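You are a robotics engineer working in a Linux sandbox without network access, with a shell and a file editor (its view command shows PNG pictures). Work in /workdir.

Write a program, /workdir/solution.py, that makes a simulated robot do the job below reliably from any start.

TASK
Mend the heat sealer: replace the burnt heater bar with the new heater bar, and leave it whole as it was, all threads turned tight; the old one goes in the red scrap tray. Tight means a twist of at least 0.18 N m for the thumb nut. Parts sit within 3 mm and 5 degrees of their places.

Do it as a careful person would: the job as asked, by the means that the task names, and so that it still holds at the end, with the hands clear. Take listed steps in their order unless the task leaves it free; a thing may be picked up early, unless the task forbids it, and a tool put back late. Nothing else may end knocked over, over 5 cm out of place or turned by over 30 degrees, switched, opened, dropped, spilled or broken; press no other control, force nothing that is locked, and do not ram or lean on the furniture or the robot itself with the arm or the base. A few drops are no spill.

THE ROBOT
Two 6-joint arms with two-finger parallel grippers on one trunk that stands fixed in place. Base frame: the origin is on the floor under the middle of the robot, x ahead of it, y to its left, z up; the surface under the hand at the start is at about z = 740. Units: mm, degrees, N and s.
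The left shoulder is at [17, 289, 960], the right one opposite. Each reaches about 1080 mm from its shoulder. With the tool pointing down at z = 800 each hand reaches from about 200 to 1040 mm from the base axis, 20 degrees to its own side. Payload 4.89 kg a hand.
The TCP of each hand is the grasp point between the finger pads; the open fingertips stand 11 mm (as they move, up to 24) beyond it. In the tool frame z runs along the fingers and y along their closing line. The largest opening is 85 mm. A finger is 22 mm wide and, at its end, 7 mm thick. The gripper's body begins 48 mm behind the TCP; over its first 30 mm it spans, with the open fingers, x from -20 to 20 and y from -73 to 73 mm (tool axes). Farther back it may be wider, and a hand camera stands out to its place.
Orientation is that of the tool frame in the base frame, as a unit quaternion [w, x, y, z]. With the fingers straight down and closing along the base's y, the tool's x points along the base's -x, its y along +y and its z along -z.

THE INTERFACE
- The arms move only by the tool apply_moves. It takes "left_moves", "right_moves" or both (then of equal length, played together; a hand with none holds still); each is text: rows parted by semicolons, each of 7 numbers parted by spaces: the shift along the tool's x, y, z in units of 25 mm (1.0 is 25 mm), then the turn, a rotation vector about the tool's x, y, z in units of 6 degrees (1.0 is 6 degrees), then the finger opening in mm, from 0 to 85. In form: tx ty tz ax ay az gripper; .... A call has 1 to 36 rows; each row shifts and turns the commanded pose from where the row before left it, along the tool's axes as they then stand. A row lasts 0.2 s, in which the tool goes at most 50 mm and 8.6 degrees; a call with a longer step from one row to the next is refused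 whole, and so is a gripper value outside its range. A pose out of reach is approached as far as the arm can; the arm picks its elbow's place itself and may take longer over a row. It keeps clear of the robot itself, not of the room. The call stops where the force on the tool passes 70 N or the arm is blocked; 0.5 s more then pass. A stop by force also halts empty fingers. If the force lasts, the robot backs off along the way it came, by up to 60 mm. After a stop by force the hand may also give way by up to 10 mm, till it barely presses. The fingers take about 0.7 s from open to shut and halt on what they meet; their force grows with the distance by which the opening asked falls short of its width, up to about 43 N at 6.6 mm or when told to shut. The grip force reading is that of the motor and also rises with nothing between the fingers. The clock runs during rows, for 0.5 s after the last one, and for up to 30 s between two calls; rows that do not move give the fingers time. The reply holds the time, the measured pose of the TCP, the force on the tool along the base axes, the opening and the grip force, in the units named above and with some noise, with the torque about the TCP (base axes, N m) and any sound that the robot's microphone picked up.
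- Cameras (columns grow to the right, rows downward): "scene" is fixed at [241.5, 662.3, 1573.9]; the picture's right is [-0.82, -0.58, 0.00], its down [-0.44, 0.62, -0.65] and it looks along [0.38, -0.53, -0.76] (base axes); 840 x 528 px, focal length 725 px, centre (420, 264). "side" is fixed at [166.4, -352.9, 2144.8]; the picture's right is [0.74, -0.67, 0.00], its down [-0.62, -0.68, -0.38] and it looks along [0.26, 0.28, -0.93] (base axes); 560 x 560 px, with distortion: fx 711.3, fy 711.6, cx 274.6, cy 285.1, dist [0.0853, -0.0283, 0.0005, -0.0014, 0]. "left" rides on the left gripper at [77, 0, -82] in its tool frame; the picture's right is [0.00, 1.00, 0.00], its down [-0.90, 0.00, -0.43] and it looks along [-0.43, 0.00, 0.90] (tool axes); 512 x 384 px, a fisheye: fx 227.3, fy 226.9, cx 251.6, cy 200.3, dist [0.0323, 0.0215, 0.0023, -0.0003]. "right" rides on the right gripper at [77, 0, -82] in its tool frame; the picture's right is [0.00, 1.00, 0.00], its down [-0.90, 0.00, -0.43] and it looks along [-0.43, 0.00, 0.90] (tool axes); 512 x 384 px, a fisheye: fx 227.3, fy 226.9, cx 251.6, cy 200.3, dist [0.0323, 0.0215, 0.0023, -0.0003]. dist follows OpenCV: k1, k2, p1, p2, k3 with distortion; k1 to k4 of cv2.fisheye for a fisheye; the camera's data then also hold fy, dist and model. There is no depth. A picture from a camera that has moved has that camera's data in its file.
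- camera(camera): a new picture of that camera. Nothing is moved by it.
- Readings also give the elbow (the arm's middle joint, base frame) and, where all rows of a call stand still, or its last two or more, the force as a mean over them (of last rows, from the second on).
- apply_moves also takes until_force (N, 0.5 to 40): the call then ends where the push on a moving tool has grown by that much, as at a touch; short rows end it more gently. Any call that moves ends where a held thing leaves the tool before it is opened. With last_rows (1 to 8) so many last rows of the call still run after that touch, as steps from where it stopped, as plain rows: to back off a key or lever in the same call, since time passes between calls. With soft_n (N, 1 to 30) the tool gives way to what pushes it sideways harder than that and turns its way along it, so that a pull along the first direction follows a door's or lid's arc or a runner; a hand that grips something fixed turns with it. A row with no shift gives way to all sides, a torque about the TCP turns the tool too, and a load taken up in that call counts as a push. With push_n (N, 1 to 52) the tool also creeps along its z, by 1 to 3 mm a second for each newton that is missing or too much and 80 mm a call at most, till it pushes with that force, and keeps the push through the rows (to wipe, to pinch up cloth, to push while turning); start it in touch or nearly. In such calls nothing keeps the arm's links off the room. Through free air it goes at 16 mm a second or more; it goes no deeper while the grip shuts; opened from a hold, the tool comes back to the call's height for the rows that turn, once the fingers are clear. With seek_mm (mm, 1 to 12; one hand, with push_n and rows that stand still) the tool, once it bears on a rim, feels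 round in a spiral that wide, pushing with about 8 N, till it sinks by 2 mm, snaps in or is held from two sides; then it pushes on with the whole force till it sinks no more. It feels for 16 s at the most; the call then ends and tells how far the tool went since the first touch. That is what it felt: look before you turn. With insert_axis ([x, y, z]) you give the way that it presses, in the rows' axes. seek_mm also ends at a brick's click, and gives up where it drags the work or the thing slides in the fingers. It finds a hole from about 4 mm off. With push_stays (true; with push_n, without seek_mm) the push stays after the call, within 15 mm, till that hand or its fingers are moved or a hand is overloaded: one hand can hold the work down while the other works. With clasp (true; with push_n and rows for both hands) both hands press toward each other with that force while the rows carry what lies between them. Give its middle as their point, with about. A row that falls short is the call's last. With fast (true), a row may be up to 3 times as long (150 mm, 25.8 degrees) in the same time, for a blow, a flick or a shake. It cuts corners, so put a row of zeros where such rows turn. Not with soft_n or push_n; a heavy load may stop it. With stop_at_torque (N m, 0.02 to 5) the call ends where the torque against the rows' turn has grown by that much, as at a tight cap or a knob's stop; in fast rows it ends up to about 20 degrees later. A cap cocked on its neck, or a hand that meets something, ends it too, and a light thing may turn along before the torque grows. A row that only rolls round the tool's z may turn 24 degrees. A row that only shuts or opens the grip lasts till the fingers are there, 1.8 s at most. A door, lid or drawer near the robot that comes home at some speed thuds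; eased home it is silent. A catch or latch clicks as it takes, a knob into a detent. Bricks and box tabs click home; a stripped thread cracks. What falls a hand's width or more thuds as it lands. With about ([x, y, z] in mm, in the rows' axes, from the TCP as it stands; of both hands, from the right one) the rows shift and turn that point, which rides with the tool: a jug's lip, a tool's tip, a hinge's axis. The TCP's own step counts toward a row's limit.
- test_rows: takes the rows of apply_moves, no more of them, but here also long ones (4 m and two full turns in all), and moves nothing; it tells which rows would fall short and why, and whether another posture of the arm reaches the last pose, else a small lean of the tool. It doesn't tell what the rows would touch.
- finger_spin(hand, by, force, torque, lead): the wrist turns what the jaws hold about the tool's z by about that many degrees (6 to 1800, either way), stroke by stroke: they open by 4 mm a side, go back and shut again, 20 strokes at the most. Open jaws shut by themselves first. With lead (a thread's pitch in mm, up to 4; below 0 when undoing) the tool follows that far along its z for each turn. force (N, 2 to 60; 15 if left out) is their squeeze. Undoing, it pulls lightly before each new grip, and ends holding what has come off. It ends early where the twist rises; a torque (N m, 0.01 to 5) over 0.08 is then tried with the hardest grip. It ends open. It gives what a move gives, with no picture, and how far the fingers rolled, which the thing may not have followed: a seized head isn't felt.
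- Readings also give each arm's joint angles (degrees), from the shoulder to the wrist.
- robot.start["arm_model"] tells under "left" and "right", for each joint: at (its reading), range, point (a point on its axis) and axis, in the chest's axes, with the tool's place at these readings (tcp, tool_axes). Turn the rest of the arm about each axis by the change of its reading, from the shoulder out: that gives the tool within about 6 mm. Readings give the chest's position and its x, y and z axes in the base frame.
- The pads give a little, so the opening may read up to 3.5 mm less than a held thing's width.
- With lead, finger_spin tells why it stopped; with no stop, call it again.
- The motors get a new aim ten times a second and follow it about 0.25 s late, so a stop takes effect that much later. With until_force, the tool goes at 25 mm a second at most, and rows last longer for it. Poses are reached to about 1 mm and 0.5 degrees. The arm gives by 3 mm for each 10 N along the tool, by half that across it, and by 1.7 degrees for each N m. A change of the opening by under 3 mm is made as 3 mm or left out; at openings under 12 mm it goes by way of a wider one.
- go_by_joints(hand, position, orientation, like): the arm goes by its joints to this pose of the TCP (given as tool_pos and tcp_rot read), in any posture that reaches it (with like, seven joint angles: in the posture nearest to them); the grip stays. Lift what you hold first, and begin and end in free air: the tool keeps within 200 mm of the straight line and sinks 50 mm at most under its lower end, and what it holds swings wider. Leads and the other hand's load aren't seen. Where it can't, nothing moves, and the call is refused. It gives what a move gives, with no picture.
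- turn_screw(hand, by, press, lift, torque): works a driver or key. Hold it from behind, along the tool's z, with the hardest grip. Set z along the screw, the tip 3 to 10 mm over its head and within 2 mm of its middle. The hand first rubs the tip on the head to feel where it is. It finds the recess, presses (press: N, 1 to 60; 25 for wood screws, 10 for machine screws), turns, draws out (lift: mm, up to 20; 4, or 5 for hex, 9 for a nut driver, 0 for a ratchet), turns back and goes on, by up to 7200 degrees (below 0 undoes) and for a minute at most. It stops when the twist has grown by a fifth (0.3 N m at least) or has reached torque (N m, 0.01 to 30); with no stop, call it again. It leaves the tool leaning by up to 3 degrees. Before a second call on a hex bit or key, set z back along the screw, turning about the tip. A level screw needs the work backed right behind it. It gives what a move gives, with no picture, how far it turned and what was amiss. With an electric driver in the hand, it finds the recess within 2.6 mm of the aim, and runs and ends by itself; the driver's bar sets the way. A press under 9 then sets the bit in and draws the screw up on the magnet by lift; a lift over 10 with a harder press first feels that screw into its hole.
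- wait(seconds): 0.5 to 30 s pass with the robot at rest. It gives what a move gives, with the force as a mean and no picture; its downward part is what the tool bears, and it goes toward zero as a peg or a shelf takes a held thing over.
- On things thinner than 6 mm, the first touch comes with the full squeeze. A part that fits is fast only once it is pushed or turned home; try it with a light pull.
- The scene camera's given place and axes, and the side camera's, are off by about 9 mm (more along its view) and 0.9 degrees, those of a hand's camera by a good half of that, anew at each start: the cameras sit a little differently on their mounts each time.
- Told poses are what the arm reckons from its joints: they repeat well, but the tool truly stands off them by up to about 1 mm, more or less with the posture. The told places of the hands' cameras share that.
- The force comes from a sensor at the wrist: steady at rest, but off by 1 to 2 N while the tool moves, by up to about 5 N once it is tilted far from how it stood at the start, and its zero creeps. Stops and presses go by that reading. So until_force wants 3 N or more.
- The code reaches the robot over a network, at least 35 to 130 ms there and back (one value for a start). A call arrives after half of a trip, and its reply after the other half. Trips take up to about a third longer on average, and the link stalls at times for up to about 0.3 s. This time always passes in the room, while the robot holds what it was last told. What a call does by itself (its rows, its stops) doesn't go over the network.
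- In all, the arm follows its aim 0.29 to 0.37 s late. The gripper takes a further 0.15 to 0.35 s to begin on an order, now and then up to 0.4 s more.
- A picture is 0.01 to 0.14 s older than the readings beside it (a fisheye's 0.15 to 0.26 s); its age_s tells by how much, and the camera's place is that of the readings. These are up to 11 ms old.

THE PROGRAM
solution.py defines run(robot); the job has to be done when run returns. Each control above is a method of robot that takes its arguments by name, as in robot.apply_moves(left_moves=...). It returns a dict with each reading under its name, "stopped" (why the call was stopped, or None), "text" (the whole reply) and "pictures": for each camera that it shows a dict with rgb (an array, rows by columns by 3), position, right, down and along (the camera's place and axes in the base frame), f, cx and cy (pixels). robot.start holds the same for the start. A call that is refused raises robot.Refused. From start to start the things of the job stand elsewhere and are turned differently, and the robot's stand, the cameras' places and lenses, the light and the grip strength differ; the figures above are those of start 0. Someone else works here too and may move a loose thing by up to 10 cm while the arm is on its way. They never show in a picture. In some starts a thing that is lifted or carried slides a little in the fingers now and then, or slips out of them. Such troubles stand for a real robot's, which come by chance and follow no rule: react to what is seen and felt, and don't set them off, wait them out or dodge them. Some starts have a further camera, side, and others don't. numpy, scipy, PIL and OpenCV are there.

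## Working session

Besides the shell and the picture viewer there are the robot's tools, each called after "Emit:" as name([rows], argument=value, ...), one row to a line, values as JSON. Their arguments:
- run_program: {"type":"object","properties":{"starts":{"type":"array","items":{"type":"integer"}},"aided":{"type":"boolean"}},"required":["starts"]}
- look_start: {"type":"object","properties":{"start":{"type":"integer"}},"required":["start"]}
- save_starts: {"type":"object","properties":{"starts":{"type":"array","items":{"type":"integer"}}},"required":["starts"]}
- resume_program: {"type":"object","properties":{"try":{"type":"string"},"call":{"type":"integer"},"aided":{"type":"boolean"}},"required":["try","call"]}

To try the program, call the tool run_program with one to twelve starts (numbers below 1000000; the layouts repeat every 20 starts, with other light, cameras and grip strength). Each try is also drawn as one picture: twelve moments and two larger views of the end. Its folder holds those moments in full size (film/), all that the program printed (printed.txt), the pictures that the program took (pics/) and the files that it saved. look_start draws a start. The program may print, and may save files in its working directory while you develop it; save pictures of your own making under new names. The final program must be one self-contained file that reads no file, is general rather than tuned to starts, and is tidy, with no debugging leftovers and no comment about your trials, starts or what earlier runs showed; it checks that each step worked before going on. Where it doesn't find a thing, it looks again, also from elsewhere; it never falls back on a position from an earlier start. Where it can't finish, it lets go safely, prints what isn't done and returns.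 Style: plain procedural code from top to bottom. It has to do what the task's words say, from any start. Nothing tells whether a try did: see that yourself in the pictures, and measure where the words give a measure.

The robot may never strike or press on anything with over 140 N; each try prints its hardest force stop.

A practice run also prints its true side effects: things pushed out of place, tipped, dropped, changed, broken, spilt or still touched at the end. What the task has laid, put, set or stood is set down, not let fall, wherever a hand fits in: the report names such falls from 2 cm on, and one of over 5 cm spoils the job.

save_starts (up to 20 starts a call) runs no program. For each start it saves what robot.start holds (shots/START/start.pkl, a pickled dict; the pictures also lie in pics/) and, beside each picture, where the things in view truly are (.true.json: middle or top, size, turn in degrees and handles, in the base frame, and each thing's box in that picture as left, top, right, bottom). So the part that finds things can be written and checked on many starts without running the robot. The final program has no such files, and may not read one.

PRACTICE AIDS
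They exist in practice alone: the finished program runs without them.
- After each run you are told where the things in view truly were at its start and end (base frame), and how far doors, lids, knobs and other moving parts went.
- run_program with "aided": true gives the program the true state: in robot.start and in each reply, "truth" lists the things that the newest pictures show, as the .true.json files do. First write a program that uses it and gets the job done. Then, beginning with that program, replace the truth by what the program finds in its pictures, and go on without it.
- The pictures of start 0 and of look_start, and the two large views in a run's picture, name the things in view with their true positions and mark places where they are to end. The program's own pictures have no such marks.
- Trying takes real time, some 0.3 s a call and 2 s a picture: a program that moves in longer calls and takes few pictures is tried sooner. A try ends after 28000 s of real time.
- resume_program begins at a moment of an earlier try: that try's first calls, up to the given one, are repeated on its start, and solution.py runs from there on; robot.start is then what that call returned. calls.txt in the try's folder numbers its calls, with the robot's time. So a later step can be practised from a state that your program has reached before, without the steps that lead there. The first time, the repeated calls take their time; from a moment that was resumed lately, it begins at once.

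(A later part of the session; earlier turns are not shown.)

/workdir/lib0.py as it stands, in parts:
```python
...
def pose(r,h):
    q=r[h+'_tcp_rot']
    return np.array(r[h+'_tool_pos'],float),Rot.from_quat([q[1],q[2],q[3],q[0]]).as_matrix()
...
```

Emit:
run_program(starts=[1,3,6,11,12,15,18,19], aided=true)

```text
start 1: the program ran to its end; ended at 65 s after 42 calls; force stops 0; side effects: repair bar is still touched; picture: runs/012_start1/film.png
truly, at the start (base frame, mm): new heater bar middle [596.0, -235.0, 746.0], turned -63.0 degrees; jaw cover middle [530.0, -50.0, 803.0], turned -90.0 degrees; thumb nut middle [445.0, -50.0, 818.0], turned -90.0 degrees; thumb nut middle [615.0, -50.0, 818.0], turned -90.0 degrees; red scrap tray top [540.0, 210.0, 744.0], turned -90.0 degrees; red scrap tray middle [540.0, 210.0, 755.0], turned -90.0 degrees; heat sealer arm middle [776.0, -50.0, 986.0], turned to 120.0 degrees (shut 0.0, open 120.0); leaflet middle [907.0, 340.0, 873.0], turned -97.0 degrees; returned heat sealer middle [558.0, -50.0, 801.0], turned -90.0 degrees
truly, at the end (base frame, mm): new heater bar middle [531.0, -51.0, 842.0], turned -90.0 degrees; jaw cover middle [530.0, -50.0, 803.0], turned -90.0 degrees; thumb nut middle [445.0, -50.0, 818.0], turned -90.0 degrees; thumb nut middle [615.0, -50.0, 818.0], turned -90.0 degrees; red scrap tray top [540.0, 210.0, 744.0], turned -90.0 degrees; returned heat sealer middle [558.0, -50.0, 801.0], turned -90.0 degrees; heat sealer arm middle [776.0, -50.0, 986.0], turned to 120.0 degrees (shut 0.0, open 120.0); red scrap tray middle [540.0, 210.0, 755.0], turned -90.0 degrees
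truly, parts that move: heat sealer arm turns from 0 (shut) to 120 (open) degrees: 120 at the start, 120 to 120 on the way, 120 at the end
bar [596.0, -235.0, 746.0] [596.0, -235.0, 746.0]
lift t60 [595.7, -236.0, 806.6] yaw27.1 F [0.2, -0.5, -1.3] T [0.07, 0.02, 0.0] w 15.9  
   truth [('new heate', [597.0, -235.0, 786.0], -63.0, 0)]
up t61 [595.1, -236.3, 900.0] yaw27.1 F [-0.2, 0.2, -1.0] T [-0.03, -0.02, 0.0] w 15.9  
over t63 [529.0, -50.6, 899.8] yaw-0.1 F [-0.6, -0.3, -0.7] T [0.04, -0.09, 0.0] w 15.9  
hover t64 [529.6, -51.0, 862.4] yaw0.0 F [0.2, 0.2, -0.2] T [-0.02, 0.03, 0.0] w 15.9  
   truth [('new heate', [531.0, -51.0, 842.0], -90.0, 0)]

start 3: the program ran to its end; ended at 63 s after 42 calls; force stops 0; side effects: repair bar is still touched; picture: runs/012_start3/film.png
truly, at the start (base frame, mm): new heater bar middle [375.0, -281.0, 746.0], turned 180.0 degrees; jaw cover middle [430.0, -100.0, 803.0], turned -90.0 degrees; thumb nut middle [345.0, -100.0, 818.0], turned -90.0 degrees; thumb nut middle [515.0, -100.0, 818.0], turned -90.0 degrees; red scrap tray top [440.0, 160.0, 744.0], turned -90.0 degrees; heat sealer arm middle [676.0, -100.0, 986.0], turned to 120.0 degrees (shut 0.0, open 120.0); leaflet middle [728.0, 181.0, 873.0], turned -99.0 degrees; red scrap tray middle [440.0, 160.0, 755.0], turned -90.0 degrees; returned heat sealer middle [458.0, -100.0, 801.0], turned -90.0 degrees
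truly, at the end (base frame, mm): new heater bar middle [430.0, -101.0, 840.0], turned -90.0 degrees; jaw cover middle [430.0, -100.0, 803.0], turned -90.0 degrees; thumb nut middle [345.0, -100.0, 818.0], turned -90.0 degrees; thumb nut middle [515.0, -100.0, 818.0], turned -90.0 degrees; red scrap tray top [440.0, 160.0, 744.0], turned -90.0 degrees; returned heat sealer middle [458.0, -100.0, 801.0], turned -90.0 degrees; heat sealer arm middle [676.0, -100.0, 986.0], turned to 120.0 degrees (shut 0.0, open 120.0); red scrap tray middle [440.0, 160.0, 755.0], turned -90.0 degrees; leaflet middle [728.0, 181.0, 873.0], turned -99.0 degrees
truly, parts that move: heat sealer arm turns from 0 (shut) to 120 (open) degrees: 120 at the start, 120 to 120 on the way, 120 at the end
bar [375.0, -281.0, 746.0] [375.0, -281.0, 746.0]
lift t58 [374.7, -282.0, 807.7] yaw-90.3 F [0.4, -0.6, -0.7] T [0.11, 0.04, 0.0] w 16.0  
   truth [('new heate', [375.0, -281.0, 786.0], 180.0, 0)]
up t59 [374.8, -282.0, 901.5] yaw-90.3 F [0.0, 0.0, -0.6] T [0.0, 0.01, 0.03] w 16.0  
over t62 [430.5, -100.8, 900.7] yaw-0.3 F [0.4, -0.5, -0.3] T [0.05, 0.03, 0.02] w 16.0  
hover t63 [430.3, -101.1, 863.4] yaw0.1 F [0.1, 0.0, 0.3] T [0.0, 0.01, 0.03] w 16.0  
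   truth [('new heate', [430.0, -101.0, 840.0], -90.0, 0)]

start 6: the program ran to its end; ended at 66 s after 42 calls; force stops 0; side effects: repair bar is still touched; picture: runs/012_start6/film.png
truly, at the start (base frame, mm): new heater bar middle [552.0, -104.0, 746.0], turned 35.0 degrees; jaw cover middle [530.0, 50.0, 803.0], turned -90.0 degrees; thumb nut middle [445.0, 50.0, 818.0], turned -90.0 degrees; thumb nut middle [615.0, 50.0, 818.0], turned -90.0 degrees; red scrap tray top [540.0, 310.0, 744.0], turned -90.0 degrees; heat sealer arm middle [776.0, 50.0, 986.0], turned to 120.0 degrees (shut 0.0, open 120.0); returned heat sealer middle [558.0, 50.0, 801.0], turned -90.0 degrees; red scrap tray middle [540.0, 310.0, 755.0], turned -90.0 degrees; leaflet middle [868.0, 410.0, 873.0], turned -99.0 degrees
truly, at the end (base frame, mm): new heater bar middle [530.0, 50.0, 842.0], turned 90.0 degrees; jaw cover middle [530.0, 50.0, 803.0], turned -90.0 degrees; thumb nut middle [445.0, 50.0, 818.0], turned -90.0 degrees; thumb nut middle [615.0, 50.0, 818.0], turned -90.0 degrees; red scrap tray top [540.0, 310.0, 744.0], turned -90.0 degrees; returned heat sealer middle [558.0, 50.0, 801.0], turned -90.0 degrees; heat sealer arm middle [776.0, 50.0, 986.0], turned to 120.0 degrees (shut 0.0, open 120.0); red scrap tray middle [540.0, 310.0, 755.0], turned -90.0 degrees
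truly, parts that move: heat sealer arm turns from 0 (shut) to 120 (open) degrees: 120 at the start, 120 to 120 on the way, 120 at the end
bar [552.0, -104.0, 746.0] [552.0, -104.0, 746.0]
lift t61 [551.2, -103.5, 806.2] yaw-55.0 F [-0.3, -0.1, -0.6] T [0.01, -0.04, -0.01] w 16.0  
   truth [('new heate', [552.0, -105.0, 786.0], 35.0, 0)]
up t62 [550.4, -103.8, 899.7] yaw-55.0 F [0.2, -0.2, -0.5] T [0.05, 0.03, -0.01] w 16.0  
over t65 [528.5, 50.4, 899.6] yaw-0.1 F [-0.1, -0.3, -0.6] T [0.05, -0.02, 0.0] w 16.0  
hover t66 [528.8, 50.2, 862.0] yaw-0.2 F [-0.1, -0.4, 0.3] T [0.06, -0.01, 0.01] w 16.0  
   truth [('new heate', [530.0, 50.0, 842.0], 90.0, 0)]

start 11: the program ran to its end; ended at 66 s after 42 calls; force stops 0; side effects: repair bar is still touched; picture: runs/012_start11/film.png
truly, at the start (base frame, mm): new heater bar middle [473.0, -235.0, 746.0], turned -167.0 degrees; jaw cover middle [530.0, 0.0, 803.0], turned -90.0 degrees; thumb nut middle [445.0, 0.0, 818.0], turned -90.0 degrees; thumb nut middle [615.0, 0.0, 818.0], turned -90.0 degrees; burnt heater bar middle [530.0, 0.0, 802.0], turned -90.0 degrees; red scrap tray top [540.0, 260.0, 744.0], turned -90.0 degrees; leaflet middle [866.0, 252.0, 873.0], turned -89.0 degrees; heat sealer arm middle [776.0, 0.0, 986.0], turned to 120.0 degrees (shut 0.0, open 120.0); red scrap tray middle [540.0, 260.0, 755.0], turned -90.0 degrees; returned heat sealer middle [558.0, 0.0, 801.0], turned -90.0 degrees
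truly, at the end (base frame, mm): new heater bar middle [531.0, 0.0, 842.0], turned -90.0 degrees; jaw cover middle [530.0, 0.0, 803.0], turned -90.0 degrees; thumb nut middle [445.0, 0.0, 818.0], turned -90.0 degrees; thumb nut middle [615.0, 0.0, 818.0], turned -90.0 degrees; red scrap tray top [540.0, 260.0, 744.0], turned -90.0 degrees; returned heat sealer middle [558.0, 0.0, 801.0], turned -90.0 degrees; heat sealer arm middle [776.0, 0.0, 986.0], turned to 120.0 degrees (shut 0.0, open 120.0); red scrap tray middle [540.0, 260.0, 755.0], turned -90.0 degrees; leaflet middle [866.0, 252.0, 873.0], turned -89.0 degrees
truly, parts that move: heat sealer arm turns from 0 (shut) to 120 (open) degrees: 120 at the start, 120 to 120 on the way, 120 at the end
bar [473.0, -235.0, 746.0] [473.0, -235.0, 746.0]
lift t61 [473.7, -235.3, 807.0] yaw-77.1 F [-0.6, 0.1, -1.3] T [0.0, -0.06, -0.04] w 16.0  
   truth [('new heate', [474.0, -235.0, 786.0], -167.0, 0)]
up t62 [473.3, -235.3, 901.3] yaw-77.1 F [0.1, 0.6, -1.2] T [-0.09, 0.02, -0.02] w 16.0  
over t65 [530.7, 0.2, 900.3] yaw0.0 F [-0.2, 0.3, -0.6] T [-0.02, -0.02, -0.01] w 16.0  
hover t66 [530.9, -0.4, 862.9] yaw0.0 F [0.0, 0.1, -0.6] T [-0.02, 0.03, 0.0] w 16.0  
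   truth [('new heate', [531.0, 0.0, 842.0], -90.0, 1)]

start 12: the program ran to its end; ended at 64 s after 42 calls; force stops 1, the hardest at 70 N; side effects: repair bar is still touched; picture: runs/012_start12/film.png
truly, at the start (base frame, mm): new heater bar middle [668.0, 41.0, 746.0], turned 104.0 degrees; jaw cover middle [580.0, -50.0, 803.0], turned -90.0 degrees; thumb nut middle [495.0, -50.0, 818.0], turned -90.0 degrees; thumb nut middle [665.0, -50.0, 818.0], turned -90.0 degrees; red scrap tray top [590.0, 210.0, 744.0], turned -90.0 degrees; red scrap tray middle [590.0, 210.0, 755.0], turned -90.0 degrees; heat sealer arm middle [826.0, -50.0, 986.0], turned to 120.0 degrees (shut 0.0, open 120.0); leaflet middle [843.0, 380.0, 873.0], turned -92.0 degrees; returned heat sealer middle [607.0, -50.0, 801.0], turned -90.0 degrees
truly, at the end (base frame, mm): new heater bar middle [579.0, -50.0, 836.0], turned 90.0 degrees; jaw cover middle [580.0, -50.0, 803.0], turned -90.0 degrees; thumb nut middle [495.0, -50.0, 818.0], turned -90.0 degrees; thumb nut middle [665.0, -50.0, 818.0], turned -90.0 degrees; red scrap tray top [590.0, 210.0, 744.0], turned -90.0 degrees; returned heat sealer middle [607.0, -50.0, 801.0], turned -90.0 degrees; heat sealer arm middle [826.0, -50.0, 986.0], turned to 120.0 degrees (shut 0.0, open 120.0); red scrap tray middle [590.0, 210.0, 755.0], turned -90.0 degrees
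truly, parts that move: heat sealer arm turns from 0 (shut) to 120 (open) degrees: 120 at the start, 120 to 120 on the way, 120 at the end
bar [668.0, 41.0, 746.0] [668.0, 41.0, 746.0]
lift t60 [667.9, 40.6, 813.2] yaw13.9 F [-0.3, -0.2, -0.5] T [0.01, -0.03, -0.03] w 16.0  ['stops so far: 1, the hardest at 70 N']
   truth [('new heate', [668.0, 41.0, 786.0], 104.0, 0)]
up t61 [668.2, 40.7, 900.3] yaw13.9 F [-0.4, 0.3, -1.0] T [-0.05, -0.05, -0.02] w 16.0  ['stops so far: 1, the hardest at 70 N']
over t63 [579.6, -50.2, 901.0] yaw-0.2 F [-0.1, 0.0, -0.6] T [-0.01, -0.01, -0.02] w 16.0  ['stops so far: 1, the hardest at 70 N']
hover t64 [579.6, -49.9, 862.6] yaw-0.2 F [-0.4, 0.3, 0.0] T [-0.06, -0.04, 0.0] w 16.0  ['stops so far: 1, the hardest at 70 N']
   truth [('new heate', [579.0, -50.0, 836.0], 90.0, 0)]

start 15: the program ran to its end; ended at 66 s after 42 calls; force stops 0; side effects: repair bar is still touched; picture: runs/012_start15/film.png
truly, at the start (base frame, mm): new heater bar middle [417.0, -154.0, 746.0], turned 174.0 degrees; jaw cover middle [580.0, -100.0, 803.0], turned -90.0 degrees; thumb nut middle [495.0, -100.0, 818.0], turned -90.0 degrees; thumb nut middle [665.0, -100.0, 818.0], turned -90.0 degrees; red scrap tray top [590.0, 160.0, 744.0], turned -90.0 degrees; heat sealer arm middle [826.0, -100.0, 986.0], turned to 120.0 degrees (shut 0.0, open 120.0); red scrap tray middle [590.0, 160.0, 755.0], turned -90.0 degrees; returned heat sealer middle [607.0, -100.0, 801.0], turned -90.0 degrees
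truly, at the end (base frame, mm): new heater bar middle [580.0, -100.0, 842.0], turned 90.0 degrees; jaw cover middle [580.0, -100.0, 803.0], turned -90.0 degrees; thumb nut middle [495.0, -100.0, 818.0], turned -90.0 degrees; thumb nut middle [665.0, -100.0, 818.0], turned -90.0 degrees; red scrap tray top [590.0, 160.0, 744.0], turned -90.0 degrees; returned heat sealer middle [607.0, -100.0, 801.0], turned -90.0 degrees; heat sealer arm middle [826.0, -100.0, 986.0], turned to 120.0 degrees (shut 0.0, open 120.0); red scrap tray middle [590.0, 160.0, 755.0], turned -90.0 degrees
truly, parts that move: heat sealer arm turns from 0 (shut) to 120 (open) degrees: 120 at the start, 120 to 120 on the way, 120 at the end
bar [417.0, -154.0, 746.0] [417.0, -154.0, 746.0]
lift t60 [416.8, -154.4, 805.9] yaw83.8 F [-0.1, -0.1, -1.0] T [0.02, -0.02, -0.03] w 16.1  
   truth [('new heate', [417.0, -155.0, 786.0], 174.0, 0)]
up t62 [416.5, -154.6, 899.5] yaw83.8 F [-0.3, -0.4, -0.9] T [0.06, -0.03, -0.02] w 16.1  
over t65 [580.4, -100.0, 899.1] yaw0.2 F [0.0, 0.0, -0.8] T [0.0, 0.0, 0.0] w 16.1  
hover t66 [579.9, -100.1, 861.4] yaw0.2 F [-0.3, 0.2, -0.6] T [-0.02, -0.04, 0.0] w 16.1  
   truth [('new heate', [580.0, -100.0, 842.0], 90.0, 0)]

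start 18: the program ran to its end; ended at 60 s after 42 calls; force stops 0; side effects: none; picture: runs/012_start18/film.png
truly, at the start (base frame, mm): new heater bar middle [619.0, -358.0, 746.0], turned 68.0 degrees; jaw cover middle [530.0, -100.0, 803.0], turned -90.0 degrees; thumb nut middle [445.0, -100.0, 818.0], turned -90.0 degrees; thumb nut middle [615.0, -100.0, 818.0], turned -90.0 degrees; burnt heater bar middle [530.0, -100.0, 802.0], turned -90.0 degrees; red scrap tray top [540.0, 160.0, 744.0], turned -90.0 degrees; red scrap tray middle [540.0, 160.0, 755.0], turned -90.0 degrees; heat sealer arm middle [776.0, -100.0, 986.0], turned to 120.0 degrees (shut 0.0, open 120.0); returned heat sealer middle [558.0, -100.0, 801.0], turned -90.0 degrees; leaflet middle [809.0, 299.0, 873.0], turned -92.0 degrees
truly, at the end (base frame, mm): new heater bar middle [694.0, -188.0, 746.0], turned 68.0 degrees; jaw cover middle [530.0, -100.0, 803.0], turned -90.0 degrees; thumb nut middle [445.0, -100.0, 818.0], turned -90.0 degrees; thumb nut middle [615.0, -100.0, 818.0], turned -90.0 degrees; red scrap tray top [540.0, 160.0, 744.0], turned -90.0 degrees; returned heat sealer middle [558.0, -100.0, 801.0], turned -90.0 degrees; heat sealer arm middle [776.0, -100.0, 986.0], turned to 120.0 degrees (shut 0.0, open 120.0); red scrap tray middle [540.0, 160.0, 755.0], turned -90.0 degrees
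truly, parts that move: heat sealer arm turns from 0 (shut) to 120 (open) degrees: 120 at the start, 120 to 120 on the way, 120 at the end
bar [619.0, -358.0, 746.0] [619.0, -358.0, 746.0]
lift t56 [618.6, -358.3, 806.4] yaw-21.9 F [-0.2, -0.1, 0.1] T [0.02, -0.02, -0.01] w 16.0  
   truth [('new heate', [620.0, -358.0, 786.0], 68.0, 0)]
up t57 [618.3, -358.7, 900.1] yaw-21.9 F [0.0, -1.1, 0.1] T [0.16, 0.02, 0.0] w 0.0 stopped in row 3 (right hand): the held thing left the tool; the comma ['heard: thud']
over t59 [528.4, -101.2, 899.8] yaw-0.1 F [-0.4, -0.9, -0.2] T [0.12, -0.04, 0.0] w 0.0  
hover t60 [528.8, -101.2, 861.6] yaw-0.1 F [0.0, -0.9, 0.1] T [0.11, 0.01, 0.0] w 0.0  
   truth [('new heate', [694.0, -188.0, 746.0], 68.0, 0)]

start 19: the program ran to its end; ended at 64 s after 42 calls; force stops 0; side effects: repair bar is still touched; picture: runs/012_start19/film.png
truly, at the start (base frame, mm): new heater bar middle [601.0, -113.0, 746.0], turned -61.0 degrees; jaw cover middle [530.0, 100.0, 803.0], turned -90.0 degrees; thumb nut middle [445.0, 100.0, 818.0], turned -90.0 degrees; thumb nut middle [615.0, 100.0, 818.0], turned -90.0 degrees; burnt heater bar middle [530.0, 100.0, 802.0], turned -90.0 degrees; red scrap tray top [540.0, 360.0, 744.0], turned -90.0 degrees; heat sealer arm middle [776.0, 100.0, 986.0], turned to 120.0 degrees (shut 0.0, open 120.0); red scrap tray middle [540.0, 360.0, 755.0], turned -90.0 degrees; returned heat sealer middle [558.0, 100.0, 801.0], turned -90.0 degrees; leaflet middle [854.0, 493.0, 873.0], turned -86.0 degrees
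truly, at the end (base frame, mm): new heater bar middle [530.0, 100.0, 841.0], turned -90.0 degrees; jaw cover middle [530.0, 100.0, 803.0], turned -90.0 degrees; thumb nut middle [445.0, 100.0, 818.0], turned -90.0 degrees; thumb nut middle [615.0, 100.0, 818.0], turned -90.0 degrees; burnt heater bar middle [530.0, 100.0, 802.0], turned -90.0 degrees; red scrap tray top [540.0, 360.0, 744.0], turned -90.0 degrees; returned heat sealer middle [558.0, 100.0, 801.0], turned -90.0 degrees; heat sealer arm middle [776.0, 100.0, 986.0], turned to 120.0 degrees (shut 0.0, open 120.0); red scrap tray middle [540.0, 360.0, 755.0], turned -90.0 degrees
truly, parts that move: heat sealer arm turns from 0 (shut) to 120 (open) degrees: 120 at the start, 120 to 120 on the way, 120 at the end
bar [601.0, -113.0, 746.0] [601.0, -113.0, 746.0]
lift t60 [600.4, -112.6, 806.8] yaw28.8 F [-0.4, 0.5, -0.5] T [-0.07, -0.03, 0.0] w 16.0  
   truth [('new heate', [600.0, -112.0, 786.0], -61.0, 0)]
up t61 [600.9, -112.8, 901.1] yaw28.7 F [-0.2, 0.8, -0.7] T [-0.12, -0.02, -0.03] w 16.0  
over t63 [530.0, 100.6, 900.4] yaw-0.1 F [-0.4, 0.2, -0.7] T [-0.02, -0.07, 0.01] w 16.0  
hover t64 [530.0, 100.8, 862.5] yaw-0.1 F [0.0, 0.4, -0.7] T [-0.05, 0.01, 0.02] w 16.0  
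   truth [('new heate', [530.0, 100.0, 841.0], -90.0, 0)]
```

```bash
cd /workdir; ls runs runs/$(ls runs | tail -1)
```

```text
runs:
002_start0
003_start0
004_start0
005_start0
006_start0
007_start0
008_start0
009_start0
010_start0
011_start0
012_start1
012_start11
012_start12
012_start15
012_start18
012_start19
012_start3
012_start6

runs/012_start6:
calls.txt
data.pkl
film
film.png
pics
printed.txt
solution.py
```

```bash
cd /workdir; cat > dl.py <<'EOF'
import pickle,glob,numpy as np
from PIL import Image
def load(run): return pickle.load(open(f'/workdir/runs/{run}/data.pkl','rb'))
EOF
python3 -c "
from dl import *
a=load('012_start12');b=load('012_start18')
ims=[d['pic']['rgb'] for d in a if d['tag'] in('bar825','held')]+[d['pic']['rgb'] for d in b if d['tag'] in('held','hover')]
Image.fromarray(np.vstack([np.hstack(ims[:2]),np.hstack(ims[2:])])).resize((1331,998)).save('tmp/m.png')
print([ (d['tag'],[ (t['centre'],t['yaw'],t['tilt']) for t in d['truth'] if t['name'].startswith('new')]) for d in b[-4:]])
"; tail -8 runs/012_start18/calls.txt; ls runs/012_start18/film
```

```text
[('bar900', [([619.0, -358.0, 746.0], 68.0, 0)]), ('bar825', [([619.0, -358.0, 746.0], 68.0, 0)]), ('held', [([620.0, -358.0, 786.0], 68.0, 0)]), ('hover', [([694.0, -188.0, 746.0], 68.0, 0)])]
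35 52.5 s apply_moves
36 54.5 s apply_moves
37 55.7 s apply_moves
38 55.8 s camera
39 57.1 s apply_moves
40 59.1 s apply_moves
41 60.4 s apply_moves
42 60.4 s camera
00_0s.png
01_5s.png
02_10s.png
03_16s.png
04_23s.png
05_30s.png
06_36s.png
07_41s.png
08_48s.png
09_55s.png
10_60s.png
11_60s.png
```

View /workdir/tmp/m.png

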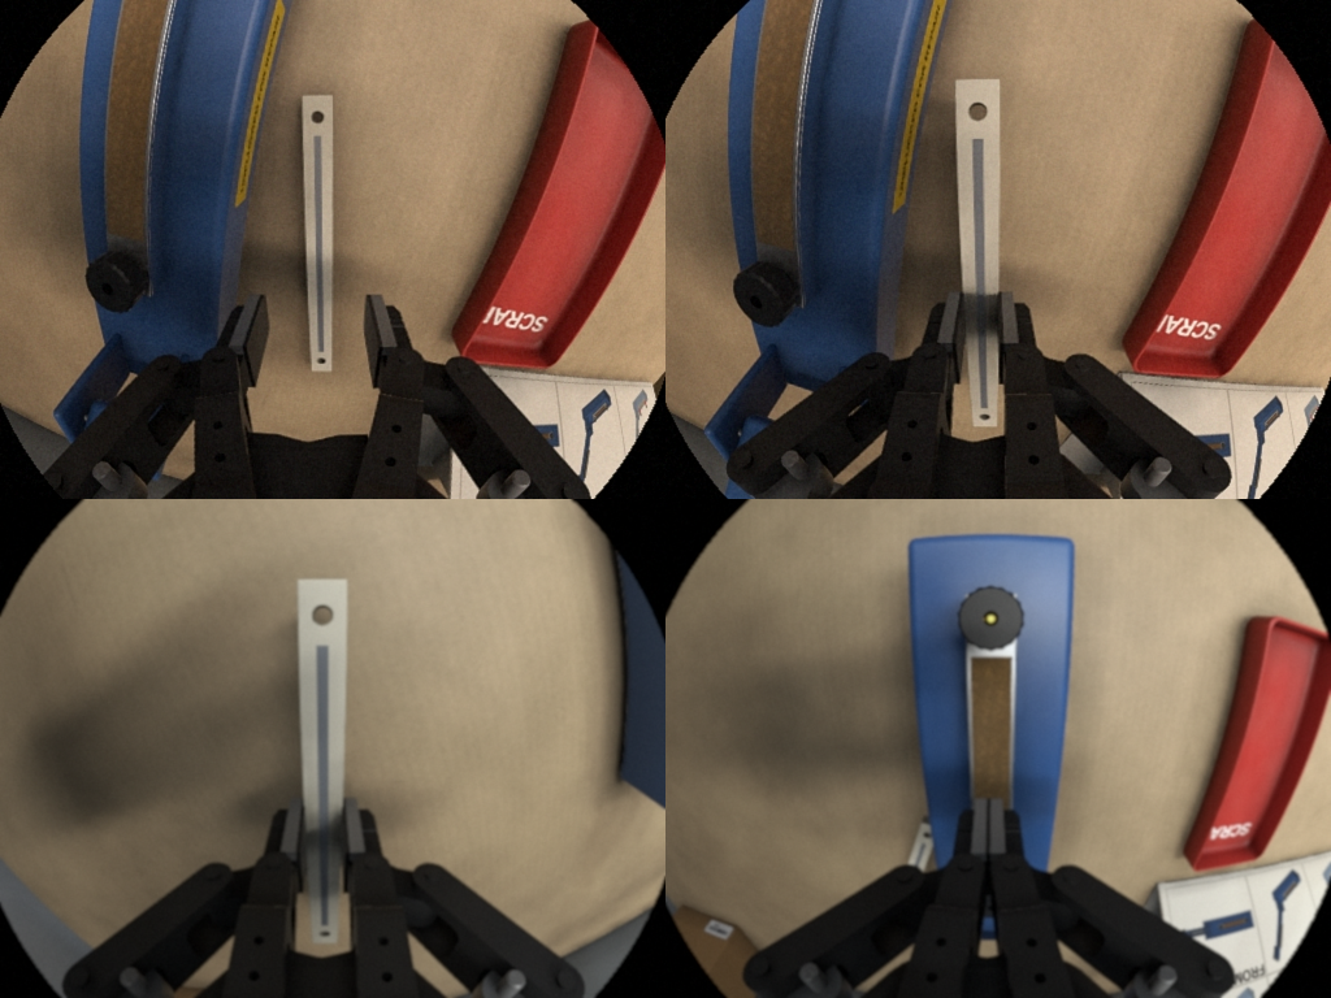

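```bash
cd /workdir; mkdir -p src; cat > src/10_vision.py <<'EOF'
# ---------------------------------------------------------------- cameras

def make_view(picture, hand=None, opening=85.0):
    """A picture together with what is needed to project into it."""
    axes = np.column_stack([picture['right'], picture['down'], picture['along']])
    view = {'rgb': picture['rgb'].astype(np.float32), 'hand': hand, 'opening': opening,
            'place': np.array(picture['position'], float), 'axes': Rotation.from_matrix(axes).as_matrix(),
            'focal': np.array([picture['f'], picture.get('fy', picture['f'])]),
            'centre': np.array([picture['cx'], picture['cy']]) - 0.5,
            'dist': np.array(picture.get('dist', np.zeros(5)), float),
            'fisheye': picture.get('model') == 'fisheye'}
    if hand:
        view['tool_axes'] = view['axes'] @ CAMERA_AXES.T
        view['tool_place'] = view['place'] - view['tool_axes'] @ CAMERA_PLACE
    return view


def camera_pose(view):
    """Place and axes of the view's camera, corrected for how it sits on its mount."""
    mount = mounts.get(view['hand'], np.zeros(6))
    turn = Rotation.from_rotvec(np.radians(mount[3:])).as_matrix()
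    return view['place'] + view['axes'] @ mount[:3], view['axes'] @ turn


def project(view, points):
    """Pixels (column, row) of points given in the base frame."""
    place, axes = camera_pose(view)
    rays = (points - place) @ axes
    k = view['dist']
    if view['fisheye']:
        off_axis = np.maximum(np.linalg.norm(rays[..., :2], axis=-1), 1e-9)
        angle = np.minimum(np.arctan2(off_axis, rays[..., 2]), 1.6)
        scale = angle * np.polyval([k[3], k[2], k[1], k[0], 1], angle ** 2) / off_axis
    else:
        depth = np.maximum(rays[..., 2], 1.0)
        spread = np.minimum((rays[..., :2] ** 2).sum(-1) / depth ** 2, 1.0)
        scale = np.polyval([k[1], k[0], 1], spread) / depth
    return rays[..., :2] * scale[..., None] * view['focal'] + view['centre']


def in_sight(view, points):
    """Which points lie inside the picture and are not hidden by the camera's own gripper."""
    pixels = project(view, points)
    rows, columns = view['rgb'].shape[:2]
    seen = (pixels > 3).all(-1) & (pixels < [columns - 4, rows - 4]).all(-1)
    if view['hand']:
        seen &= np.linalg.norm(pixels - [columns / 2, rows / 2], axis=-1) < 0.49 * columns
        eye = (camera_pose(view)[0] - view['tool_place']) @ view['tool_axes']
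        rays = (points - view['tool_place']) @ view['tool_axes'] - eye
        run = np.minimum(rays[..., 0], -1e-3)
        front, back = (16 - eye[0]) / run, np.minimum((-14 - eye[0]) / run, 1)
        depth = eye[2] + front * rays[..., 2]
        aside = np.abs(eye[1] + back * rays[..., 1])
        seen &= ~((front < 1) & (depth < 30) & ((aside > view['opening'] / 2 - 2) | (depth < -48)))
    return seen


def sample(view, pixels, image=None):
    """Colours at a grid of pixels."""
    image = view['rgb'] if image is None else image
    return cv2.remap(image, pixels.astype(np.float32), None, cv2.INTER_LINEAR, borderMode=cv2.BORDER_REPLICATE)


def colours_at(view, points):
    """Colours at a list of points, and which of them are in sight."""
    points = np.asarray(points, float)
    return sample(view, project(view, points)[None])[0], in_sight(view, points)


def turn_z(yaw):
    return Rotation.from_euler('z', yaw, degrees=True).as_matrix()


def to_base(pose, points):
    """Points of a thing in the base frame; a pose is x, y, z, yaw and optionally pitch."""
    pitch = pose[4] if len(pose) > 4 else 0.0
    axes = Rotation.from_euler('ZY', [pose[3], pitch], degrees=True).as_matrix()
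    return np.asarray(points, float) @ axes.T + pose[:3]


def to_own(pose, points):
    """Points of the base frame in the frame of a level thing."""
    return (np.asarray(points, float) - pose[:3]) @ turn_z(pose[3])


# ---------------------------------------------------------------- coarse search

def search(view, centre, radius, height, feature, score, yaws, step=2.0):
    """Best match of a pattern of boxes in the picture, seen as a map at the given height.

    feature turns colours into one number; score gets a function that gives the mean of that
    number in a box (x0, x1, y0, y1) of the thing's own frame. Returns the score and the pose.
    """
    margin = int(PATTERN_REACH / step)
    half = int(radius / step) + margin
    size = 2 * half + 1
    ticks = (np.arange(size) - half) * step
    grid = np.stack(np.broadcast_arrays(ticks[None] + centre[0], ticks[:, None] + centre[1], height), -1)
    seen = in_sight(view, grid).astype(np.float32)
    layers = np.dstack([feature(sample(view, project(view, grid)) + 4.0) * seen, seen]).astype(np.float32)
    inner = ticks[margin:size - margin]
    beyond = np.hypot(inner[None], inner[:, None]) > radius
    best = (-np.inf, None)
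    for yaw in yaws:
        sums = cv2.integral(cv2.warpAffine(layers, cv2.getRotationMatrix2D((half, half), float(yaw), 1), (size, size)),
                            sdepth=cv2.CV_32F)

        def box(x0, x1, y0, y1):
            x0, x1, y0, y1 = [int(np.floor(v / step + 1)) + margin for v in (x0, x1, y0, y1)]
            n = len(inner)
            total = (sums[y1:y1 + n, x1:x1 + n] - sums[y0:y0 + n, x1:x1 + n]
                     - sums[y1:y1 + n, x0:x0 + n] + sums[y0:y0 + n, x0:x0 + n])
            enough = total[..., 1] > 0.6 * (x1 - x0) * (y1 - y0)
            return np.where(enough, total[..., 0] / np.maximum(total[..., 1], 1e-3), np.nan)

        scores = np.nan_to_num(score(box), nan=-np.inf)
        scores[beyond] = -np.inf
        row, column = np.unravel_index(np.argmax(scores), scores.shape)
        if scores[row, column] > best[0]:
            x, y, _ = turn_z(yaw) @ [inner[column], inner[row], 0]
            best = (float(scores[row, column]), np.array([centre[0] + x, centre[1] + y, height, yaw]))
    return best


def blueness(rgb):
    return np.clip((np.log(rgb[..., 2] / rgb[..., 0]) - 0.2) / 0.3, 0, 1)


def redness(rgb):
    return np.clip((np.log(rgb[..., 0] / rgb[..., 1]) - 0.45) / 0.3, 0, 1)


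def paleness(rgb):
    return np.log(rgb.min(-1)) - 0.5 * np.log(rgb[..., 0] / rgb[..., 2]).clip(0, None)


def brownness(rgb):
    return np.log(rgb[..., 1] / rgb[..., 2])


def darkness(rgb):
    return -np.log(rgb.max(-1))


def sealer_score(box):
    """A blue block whose near end and two sides border on something else."""
    inside = [box(-126, -104, -36, 36), box(-100, 0, -38, -18), box(-100, 0, 18, 38),
              box(0, 100, -38, -18), box(0, 100, 18, 38)]
    outside = [box(-158, -134, -36, 36), box(-120, 60, -70, -46), box(-120, 60, 46, 70)]
    return np.mean(inside, 0) - np.mean(outside, 0)


def tray_score(box):
    """A red rectangle of the tray's size."""
    inside = [box(-120, -40, -50, 50), box(-40, 40, -50, 50), box(40, 120, -50, 50)]
    outside = [box(-145, -127, -50, 50), box(127, 145, -50, 50), box(-110, 110, -75, -57), box(-110, 110, 57, 75)]
    return np.mean(inside, 0) - np.nan_to_num(outside, nan=0.3).mean(0)


def strip_score(length, width):
    """Score of a strip that stands out from both its flanks all along, and stops at its ends."""
    def score(box):
        cuts = np.linspace(-length / 2 + 2, length / 2 - 2, 6)
        inner, near, far = width / 2 - 1, width / 2 + 5, width / 2 + 13
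        steps = [box(a, b, -inner, inner) - np.fmax(box(a, b, near, far), box(a, b, -far, -near))
                 for a, b in zip(cuts, cuts[1:])]
        ends = [box(s * (length / 2 - 6) - 5, s * (length / 2 - 6) + 5, -inner, inner)
                - box(s * (length / 2 + 8) - 5, s * (length / 2 + 8) + 5, -inner, inner) for s in (-1, 1)]
        weakest = np.min(steps, 0)
        return weakest + 0.5 * np.minimum(np.nan_to_num(ends).mean(0), 2 * weakest)
    return score


def nut_score(box):
    """A dark spot of the nut's size with lighter ground on at least three sides."""
    sides = np.sort([box(19, 27, -9, 9), box(-27, -19, -9, 9), box(-9, 9, 19, 27), box(-9, 9, -27, -19)], 0)
    return box(-9, 9, -9, 9) - (sides[2] + sides[3]) / 2


# ---------------------------------------------------------------- fine fits

def find_edges(view, points, outward, reach, contrast):
    """The strongest edge near each outline point, looking up to reach pixels along its normal.

    outward holds a point just outside for each point, and the outline runs across that line in the
    thing's top. contrast turns outward colour changes into strengths. Returns the pixels found,
    the normals, and which of the points gave an edge.
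    """
    pixels = project(view, points)
    along = project(view, points + np.cross(outward - points, [0, 0, 1])) - pixels
    along /= np.linalg.norm(along, axis=1, keepdims=True)
    normals = along[:, ::-1] * [1, -1]
    normals *= np.sign(((project(view, outward) - pixels) * normals).sum(1))[:, None]
    offsets = np.arange(-reach - 1, reach + 1.01, 0.25)
    lines = pixels[:, None] + offsets[None, :, None] * normals[:, None]
    profile = np.mean([sample(view, lines + s * along[:, None]) for s in (-0.8, 0, 0.8)], 0)
    strength = contrast(gaussian_filter1d(profile, 3.0, axis=1, order=1, mode='nearest') * 4)
    peak = np.argmax(strength[:, 3:-3], 1) + 3
    before, top, after = [strength[np.arange(len(peak)), peak + i] for i in (-1, 0, 1)]
    shift = 0.25 * np.clip(0.5 * (after - before) / np.maximum(2 * top - before - after, 1e-6), -1, 1)
    good = (top > EDGE_STRENGTH) & (top >= before) & (top >= after) & in_sight(view, points)
    return pixels + (offsets[peak] + shift)[:, None] * normals, normals, good


def fit_outline(views, outline, guess, leeway, reaches, contrast):
    """Fit numbers so that outline(view, numbers) lies on the edges in the views.

    leeway tells how far each number may be expected to lie from the guess. Returns the numbers and
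    the share of the outline in sight that lies on an edge.
    """
    guess = np.array(guess, float)
    numbers, share = guess.copy(), 0.0
    for reach in reaches:
        edges = [find_edges(view, *outline(view, numbers), reach, contrast) for view in views]

        def misfit(trial):
            gaps = [((project(view, outline(view, trial)[0]) - found) * normals).sum(1)[good]
                    for view, (found, normals, good) in zip(views, edges)]
            return np.concatenate(gaps + [0.3 * (trial - guess) / leeway])

        numbers = least_squares(misfit, numbers, loss='cauchy', f_scale=0.15 * reach, x_scale=leeway, max_nfev=25).x
        hits = (np.abs(misfit(numbers)[:-len(guess)]) < 0.7).sum()
        share = hits / max(sum(in_sight(view, outline(view, numbers)[0]).sum() for view in views), 20)
    return numbers, share


def line_points(start, end, count, outward):
    """Points along a straight piece of outline, each with its outward direction."""
    return np.hstack([np.linspace(start, end, count), np.tile(outward, (count, 1))])


def ring_points(x, radius, count, sense=1):
    """Points round a circle on the x axis, each with its outward direction."""
    angles = np.arange(count) * 2 * np.pi / count
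    rays = np.column_stack([np.cos(angles), np.sin(angles)])
    return np.hstack([[x, 0] + radius * rays, sense * rays])


def placed(pose, shape):
    """An outline in the top of a thing, as base frame points and points just outside them."""
    flat = np.zeros((len(shape), 1))
    return (to_base(pose, np.hstack([shape[:, :2], flat])),
            to_base(pose, np.hstack([shape[:, :2] + 0.5 * shape[:, 2:], flat])))


def sealer_outline(view, pose):
    """The skyline of the rounded top edges of the sealer's body, seen from above it."""
    shape = np.vstack([line_points([SEALER_NEAR + 12, s * SEALER_HALF], [125, s * SEALER_HALF], 50, [0, s])
                       for s in (-1, 1)]
                      + [line_points([SEALER_NEAR, -30], [SEALER_NEAR, 30], 30, [-1, 0])])
    out = np.hstack([shape[:, 2:], np.zeros((len(shape), 1))])
    core = np.hstack([shape[:, :2], np.full((len(shape), 1), -SEALER_ROUND)]) - SEALER_ROUND * out
    rays = core - to_own(pose, camera_pose(view)[0])
    slope = np.arctan2((rays * out).sum(1), -rays[:, 2])[:, None]
    points = core + SEALER_ROUND * (np.cos(slope) * out + np.sin(slope) * [0, 0, 1])
    return to_base(pose, points), to_base(pose, points + 0.5 * out)


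def blue_ends(change):
    return change[..., 0] - change[..., 2]


def any_change(change):
    return np.linalg.norm(change, axis=-1) / 1.5


def fit_sealer(view, pose, reaches=(6, 3, 2)):
    """The sealer's pose from its outline, and how much of the outline fits."""
    numbers, share = fit_outline([view], lambda v, n: sealer_outline(v, [n[0], n[1], pose[2], n[2]]),
                                 pose[[0, 1, 3]], np.array([5.0, 5.0, 2.0]), reaches, blue_ends)
    return np.array([numbers[0], numbers[1], pose[2], numbers[2]]), share


def fit_mount(hand, views, pose):
    """Fit the hand camera's seat on its mount and the sealer's pose to several views of the sealer."""
    def outline(view, numbers):
        mounts[hand] = numbers[3:]
        return sealer_outline(view, [numbers[0], numbers[1], pose[2], numbers[2]])

    numbers, share = fit_outline(views, outline, np.r_[pose[[0, 1, 3]], np.zeros(6)],
                                 np.array([8, 8, 3, 5, 5, 5, 0.7, 0.7, 0.7]), (16, 8, 4, 2), blue_ends)
    mounts[hand] = numbers[3:]
    return np.array([numbers[0], numbers[1], pose[2], numbers[2]]), share
EOF
cat > src/00_head.py <<'EOF'
import cv2
import numpy as np
from scipy.ndimage import gaussian_filter1d
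from scipy.optimize import least_squares
from scipy.spatial.transform import Rotation
CAMERA_PLACE = np.array([77.0, 0.0, -82.0])
CAMERA_AXES = Rotation.from_euler('y', -25.5, degrees=True).as_matrix() @ np.array([[0, -1, 0], [1, 0, 0], [0, 0, 1.0]])
PATTERN_REACH = 180
EDGE_STRENGTH = 2.5
SEALER_NEAR, SEALER_HALF, SEALER_ROUND = -130.0, 42.0, 4.0
mounts = {}
EOF
cat src/00_head.py src/10_vision.py > vis.py; cat > t1.py <<'EOF'
from dl import *
import vis,time,json
from vis import *
np.set_printoptions(precision=2,suppress=True,linewidth=170)
d=load('012_start1')
for x in d[:3]:
    v=make_view(x['pic'],x['hand']); print(v['tool_place'],x['read'][x['hand']+'_tool_pos'],Rotation.from_matrix(v['tool_axes']).as_quat()*100,x['read'][x['hand']+'_tcp_rot'])
for s in range(20):
    st=pickle.load(open(f'shots/{s}/start.pkl','rb'))
    c=[t for f in glob.glob(f'shots/{s}/pics/*.true.json') for t in json.load(open(f))['things'] if t['name']=='jaw cover'][0]['centre']
    out=[];t0=time.time()
    for n,p in st['pictures'].items():
        v=make_view(p,n if n in('left','right') else None)
        sc,ps=search(v,(520,0),400,796,blueness,sealer_score,range(-40,41,5),step=4)
        out.append('%s %.2f %s'%(n,sc,None if ps is None else (ps-[c[0],c[1],0,0])[[0,1,3]].round()))
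    print(s,out,'%.1f'%(time.time()-t0))
EOF
python3 t1.py
```

```text
[ 550.11  -51.15 1018.3 ] [549.8, -50.6, 1019.6] [  0.02 100.    -0.01   0.07] [0.0, 0.0, 1.0, 0.0]
[537.25 -51.04 899.14] [536.9, -50.4, 900.4] [ -0.   100.    -0.03   0.09] [0.0, 0.0, 1.0, 0.0]
[503.55  24.46 888.53] [503.1, 25.3, 890.0] [-64.16  76.7   -0.16   0.07] [0.0, -0.642, 0.767, -0.001]
0 ['scene 0.80 [10. 56.  0.]', 'right 0.95 [  6. -36.   0.]', 'left 0.81 [-2.  0.  0.]', 'side 1.00 [-2.  8.  0.]'] 0.2
1 ['scene 0.73 [-14.  66.   0.]', 'right 0.57 [ 6. -6.  0.]', 'left 0.58 [125.  18. -25.]', 'side 0.77 [-6.  2.  0.]'] 0.2
2 ['scene 0.65 [14. 58.  0.]', 'right 0.68 [ 2. -6.  0.]', 'left 0.80 [ 6. -2.  0.]', 'side 0.63 [106.   2.   0.]'] 0.2
3 ['scene 0.84 [-10.  48.   0.]', 'right 0.61 [10. -4.  0.]', 'left 0.76 [10.  0.  0.]', 'side 1.00 [2. 0. 0.]'] 0.2
4 ['scene 0.78 [-10.  50.   0.]', 'right 0.74 [ 2. 10.  0.]', 'left 0.56 [112.  23. -20.]', 'side 0.75 [82. -6.  0.]'] 0.2
5 ['scene 0.96 [-10.  16.   0.]', 'right 0.69 [-6.  0.  0.]', 'left 0.56 [ 43.  44. -15.]', 'side 0.97 [-10. -12.   0.]'] 0.2
6 ['scene 0.61 [ 2. 34.  0.]', 'right 0.80 [-2. -2.  0.]', 'left 0.83 [-2. -6.  0.]', 'side 0.92 [-10.  -2.   0.]'] 0.2
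7 ['scene 0.78 [-24.  78.   0.]', 'right 0.92 [-8.  6.  0.]', 'left 0.79 [-8. -6.  0.]', 'side 1.00 [ 0. 10.  0.]'] 0.2
8 ['scene 0.59 [-14.  76.   0.]', 'right 0.72 [-2. -4.  0.]', 'left 0.69 [-10.   4.   0.]', 'side 1.00 [2. 8. 0.]'] 0.2
9 ['scene 0.73 [14. 26.  0.]', 'right 0.60 [106.  -2.   0.]', 'left 0.56 [122.  19. -25.]', 'side 0.59 [86.  2.  0.]'] 0.2
10 ['scene 0.82 [-2. -2.  0.]', 'right 0.46 [132.  -3.  30.]', 'left 0.48 [154. -30. -40.]', 'side 0.71 [  2. -10.   0.]'] 0.2
11 ['scene 0.81 [-22.  36.   0.]', 'right 0.74 [ 2. -4.  0.]', 'left 0.56 [ 51.  26. -10.]', 'side 1.00 [-2.  4.  0.]'] 0.2
12 ['scene 0.79 [-16.  46.   0.]', 'right 0.66 [ 96. -14.   0.]', 'left 0.77 [ 8. 42.  0.]', 'side 0.39 [161.   7.  -5.]'] 0.2
13 ['scene 0.60 [-15.  40.   5.]', 'right 0.74 [  4. -36.   0.]', 'left 0.76 [-4.  4.  0.]', 'side 0.64 [84.  8.  0.]'] 0.2
14 ['scene 0.96 [-14.  -4.   0.]', 'right 0.51 [98.  4.  0.]', 'left 0.29 [177.   6. -20.]', 'side 1.00 [ 2. -8.  0.]'] 0.2
15 ['scene 0.80 [20. 16.  0.]', 'right 0.61 [ -4. -40.   0.]', 'left 0.68 [0. 8. 0.]', 'side 1.00 [-4. -4.  0.]'] 0.2
16 ['scene 0.75 [26. 40.  0.]', 'right 0.79 [-10.   0.   0.]', 'left 0.72 [-10. -12.  -5.]', 'side 0.91 [-2. -8.  0.]'] 0.2
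17 ['scene 0.73 [14. 54.  0.]', 'right 0.66 [-6.  2.  5.]', 'left 0.85 [-6. -6.  0.]', 'side 0.50 [ 94. -14.   0.]'] 0.2
18 ['scene 0.67 [-14.  48.   0.]', 'right 0.64 [ 14. -44.   0.]', 'left 0.71 [-7. -5. -5.]', 'side 0.37 [225.  26.  15.]'] 0.2
19 ['scene 0.69 [ 10. -12.   0.]', 'right 0.61 [50.  0.  0.]', 'left 0.74 [ 6. 12.  0.]', 'side 1.00 [-2. 16.  0.]'] 0.2
```

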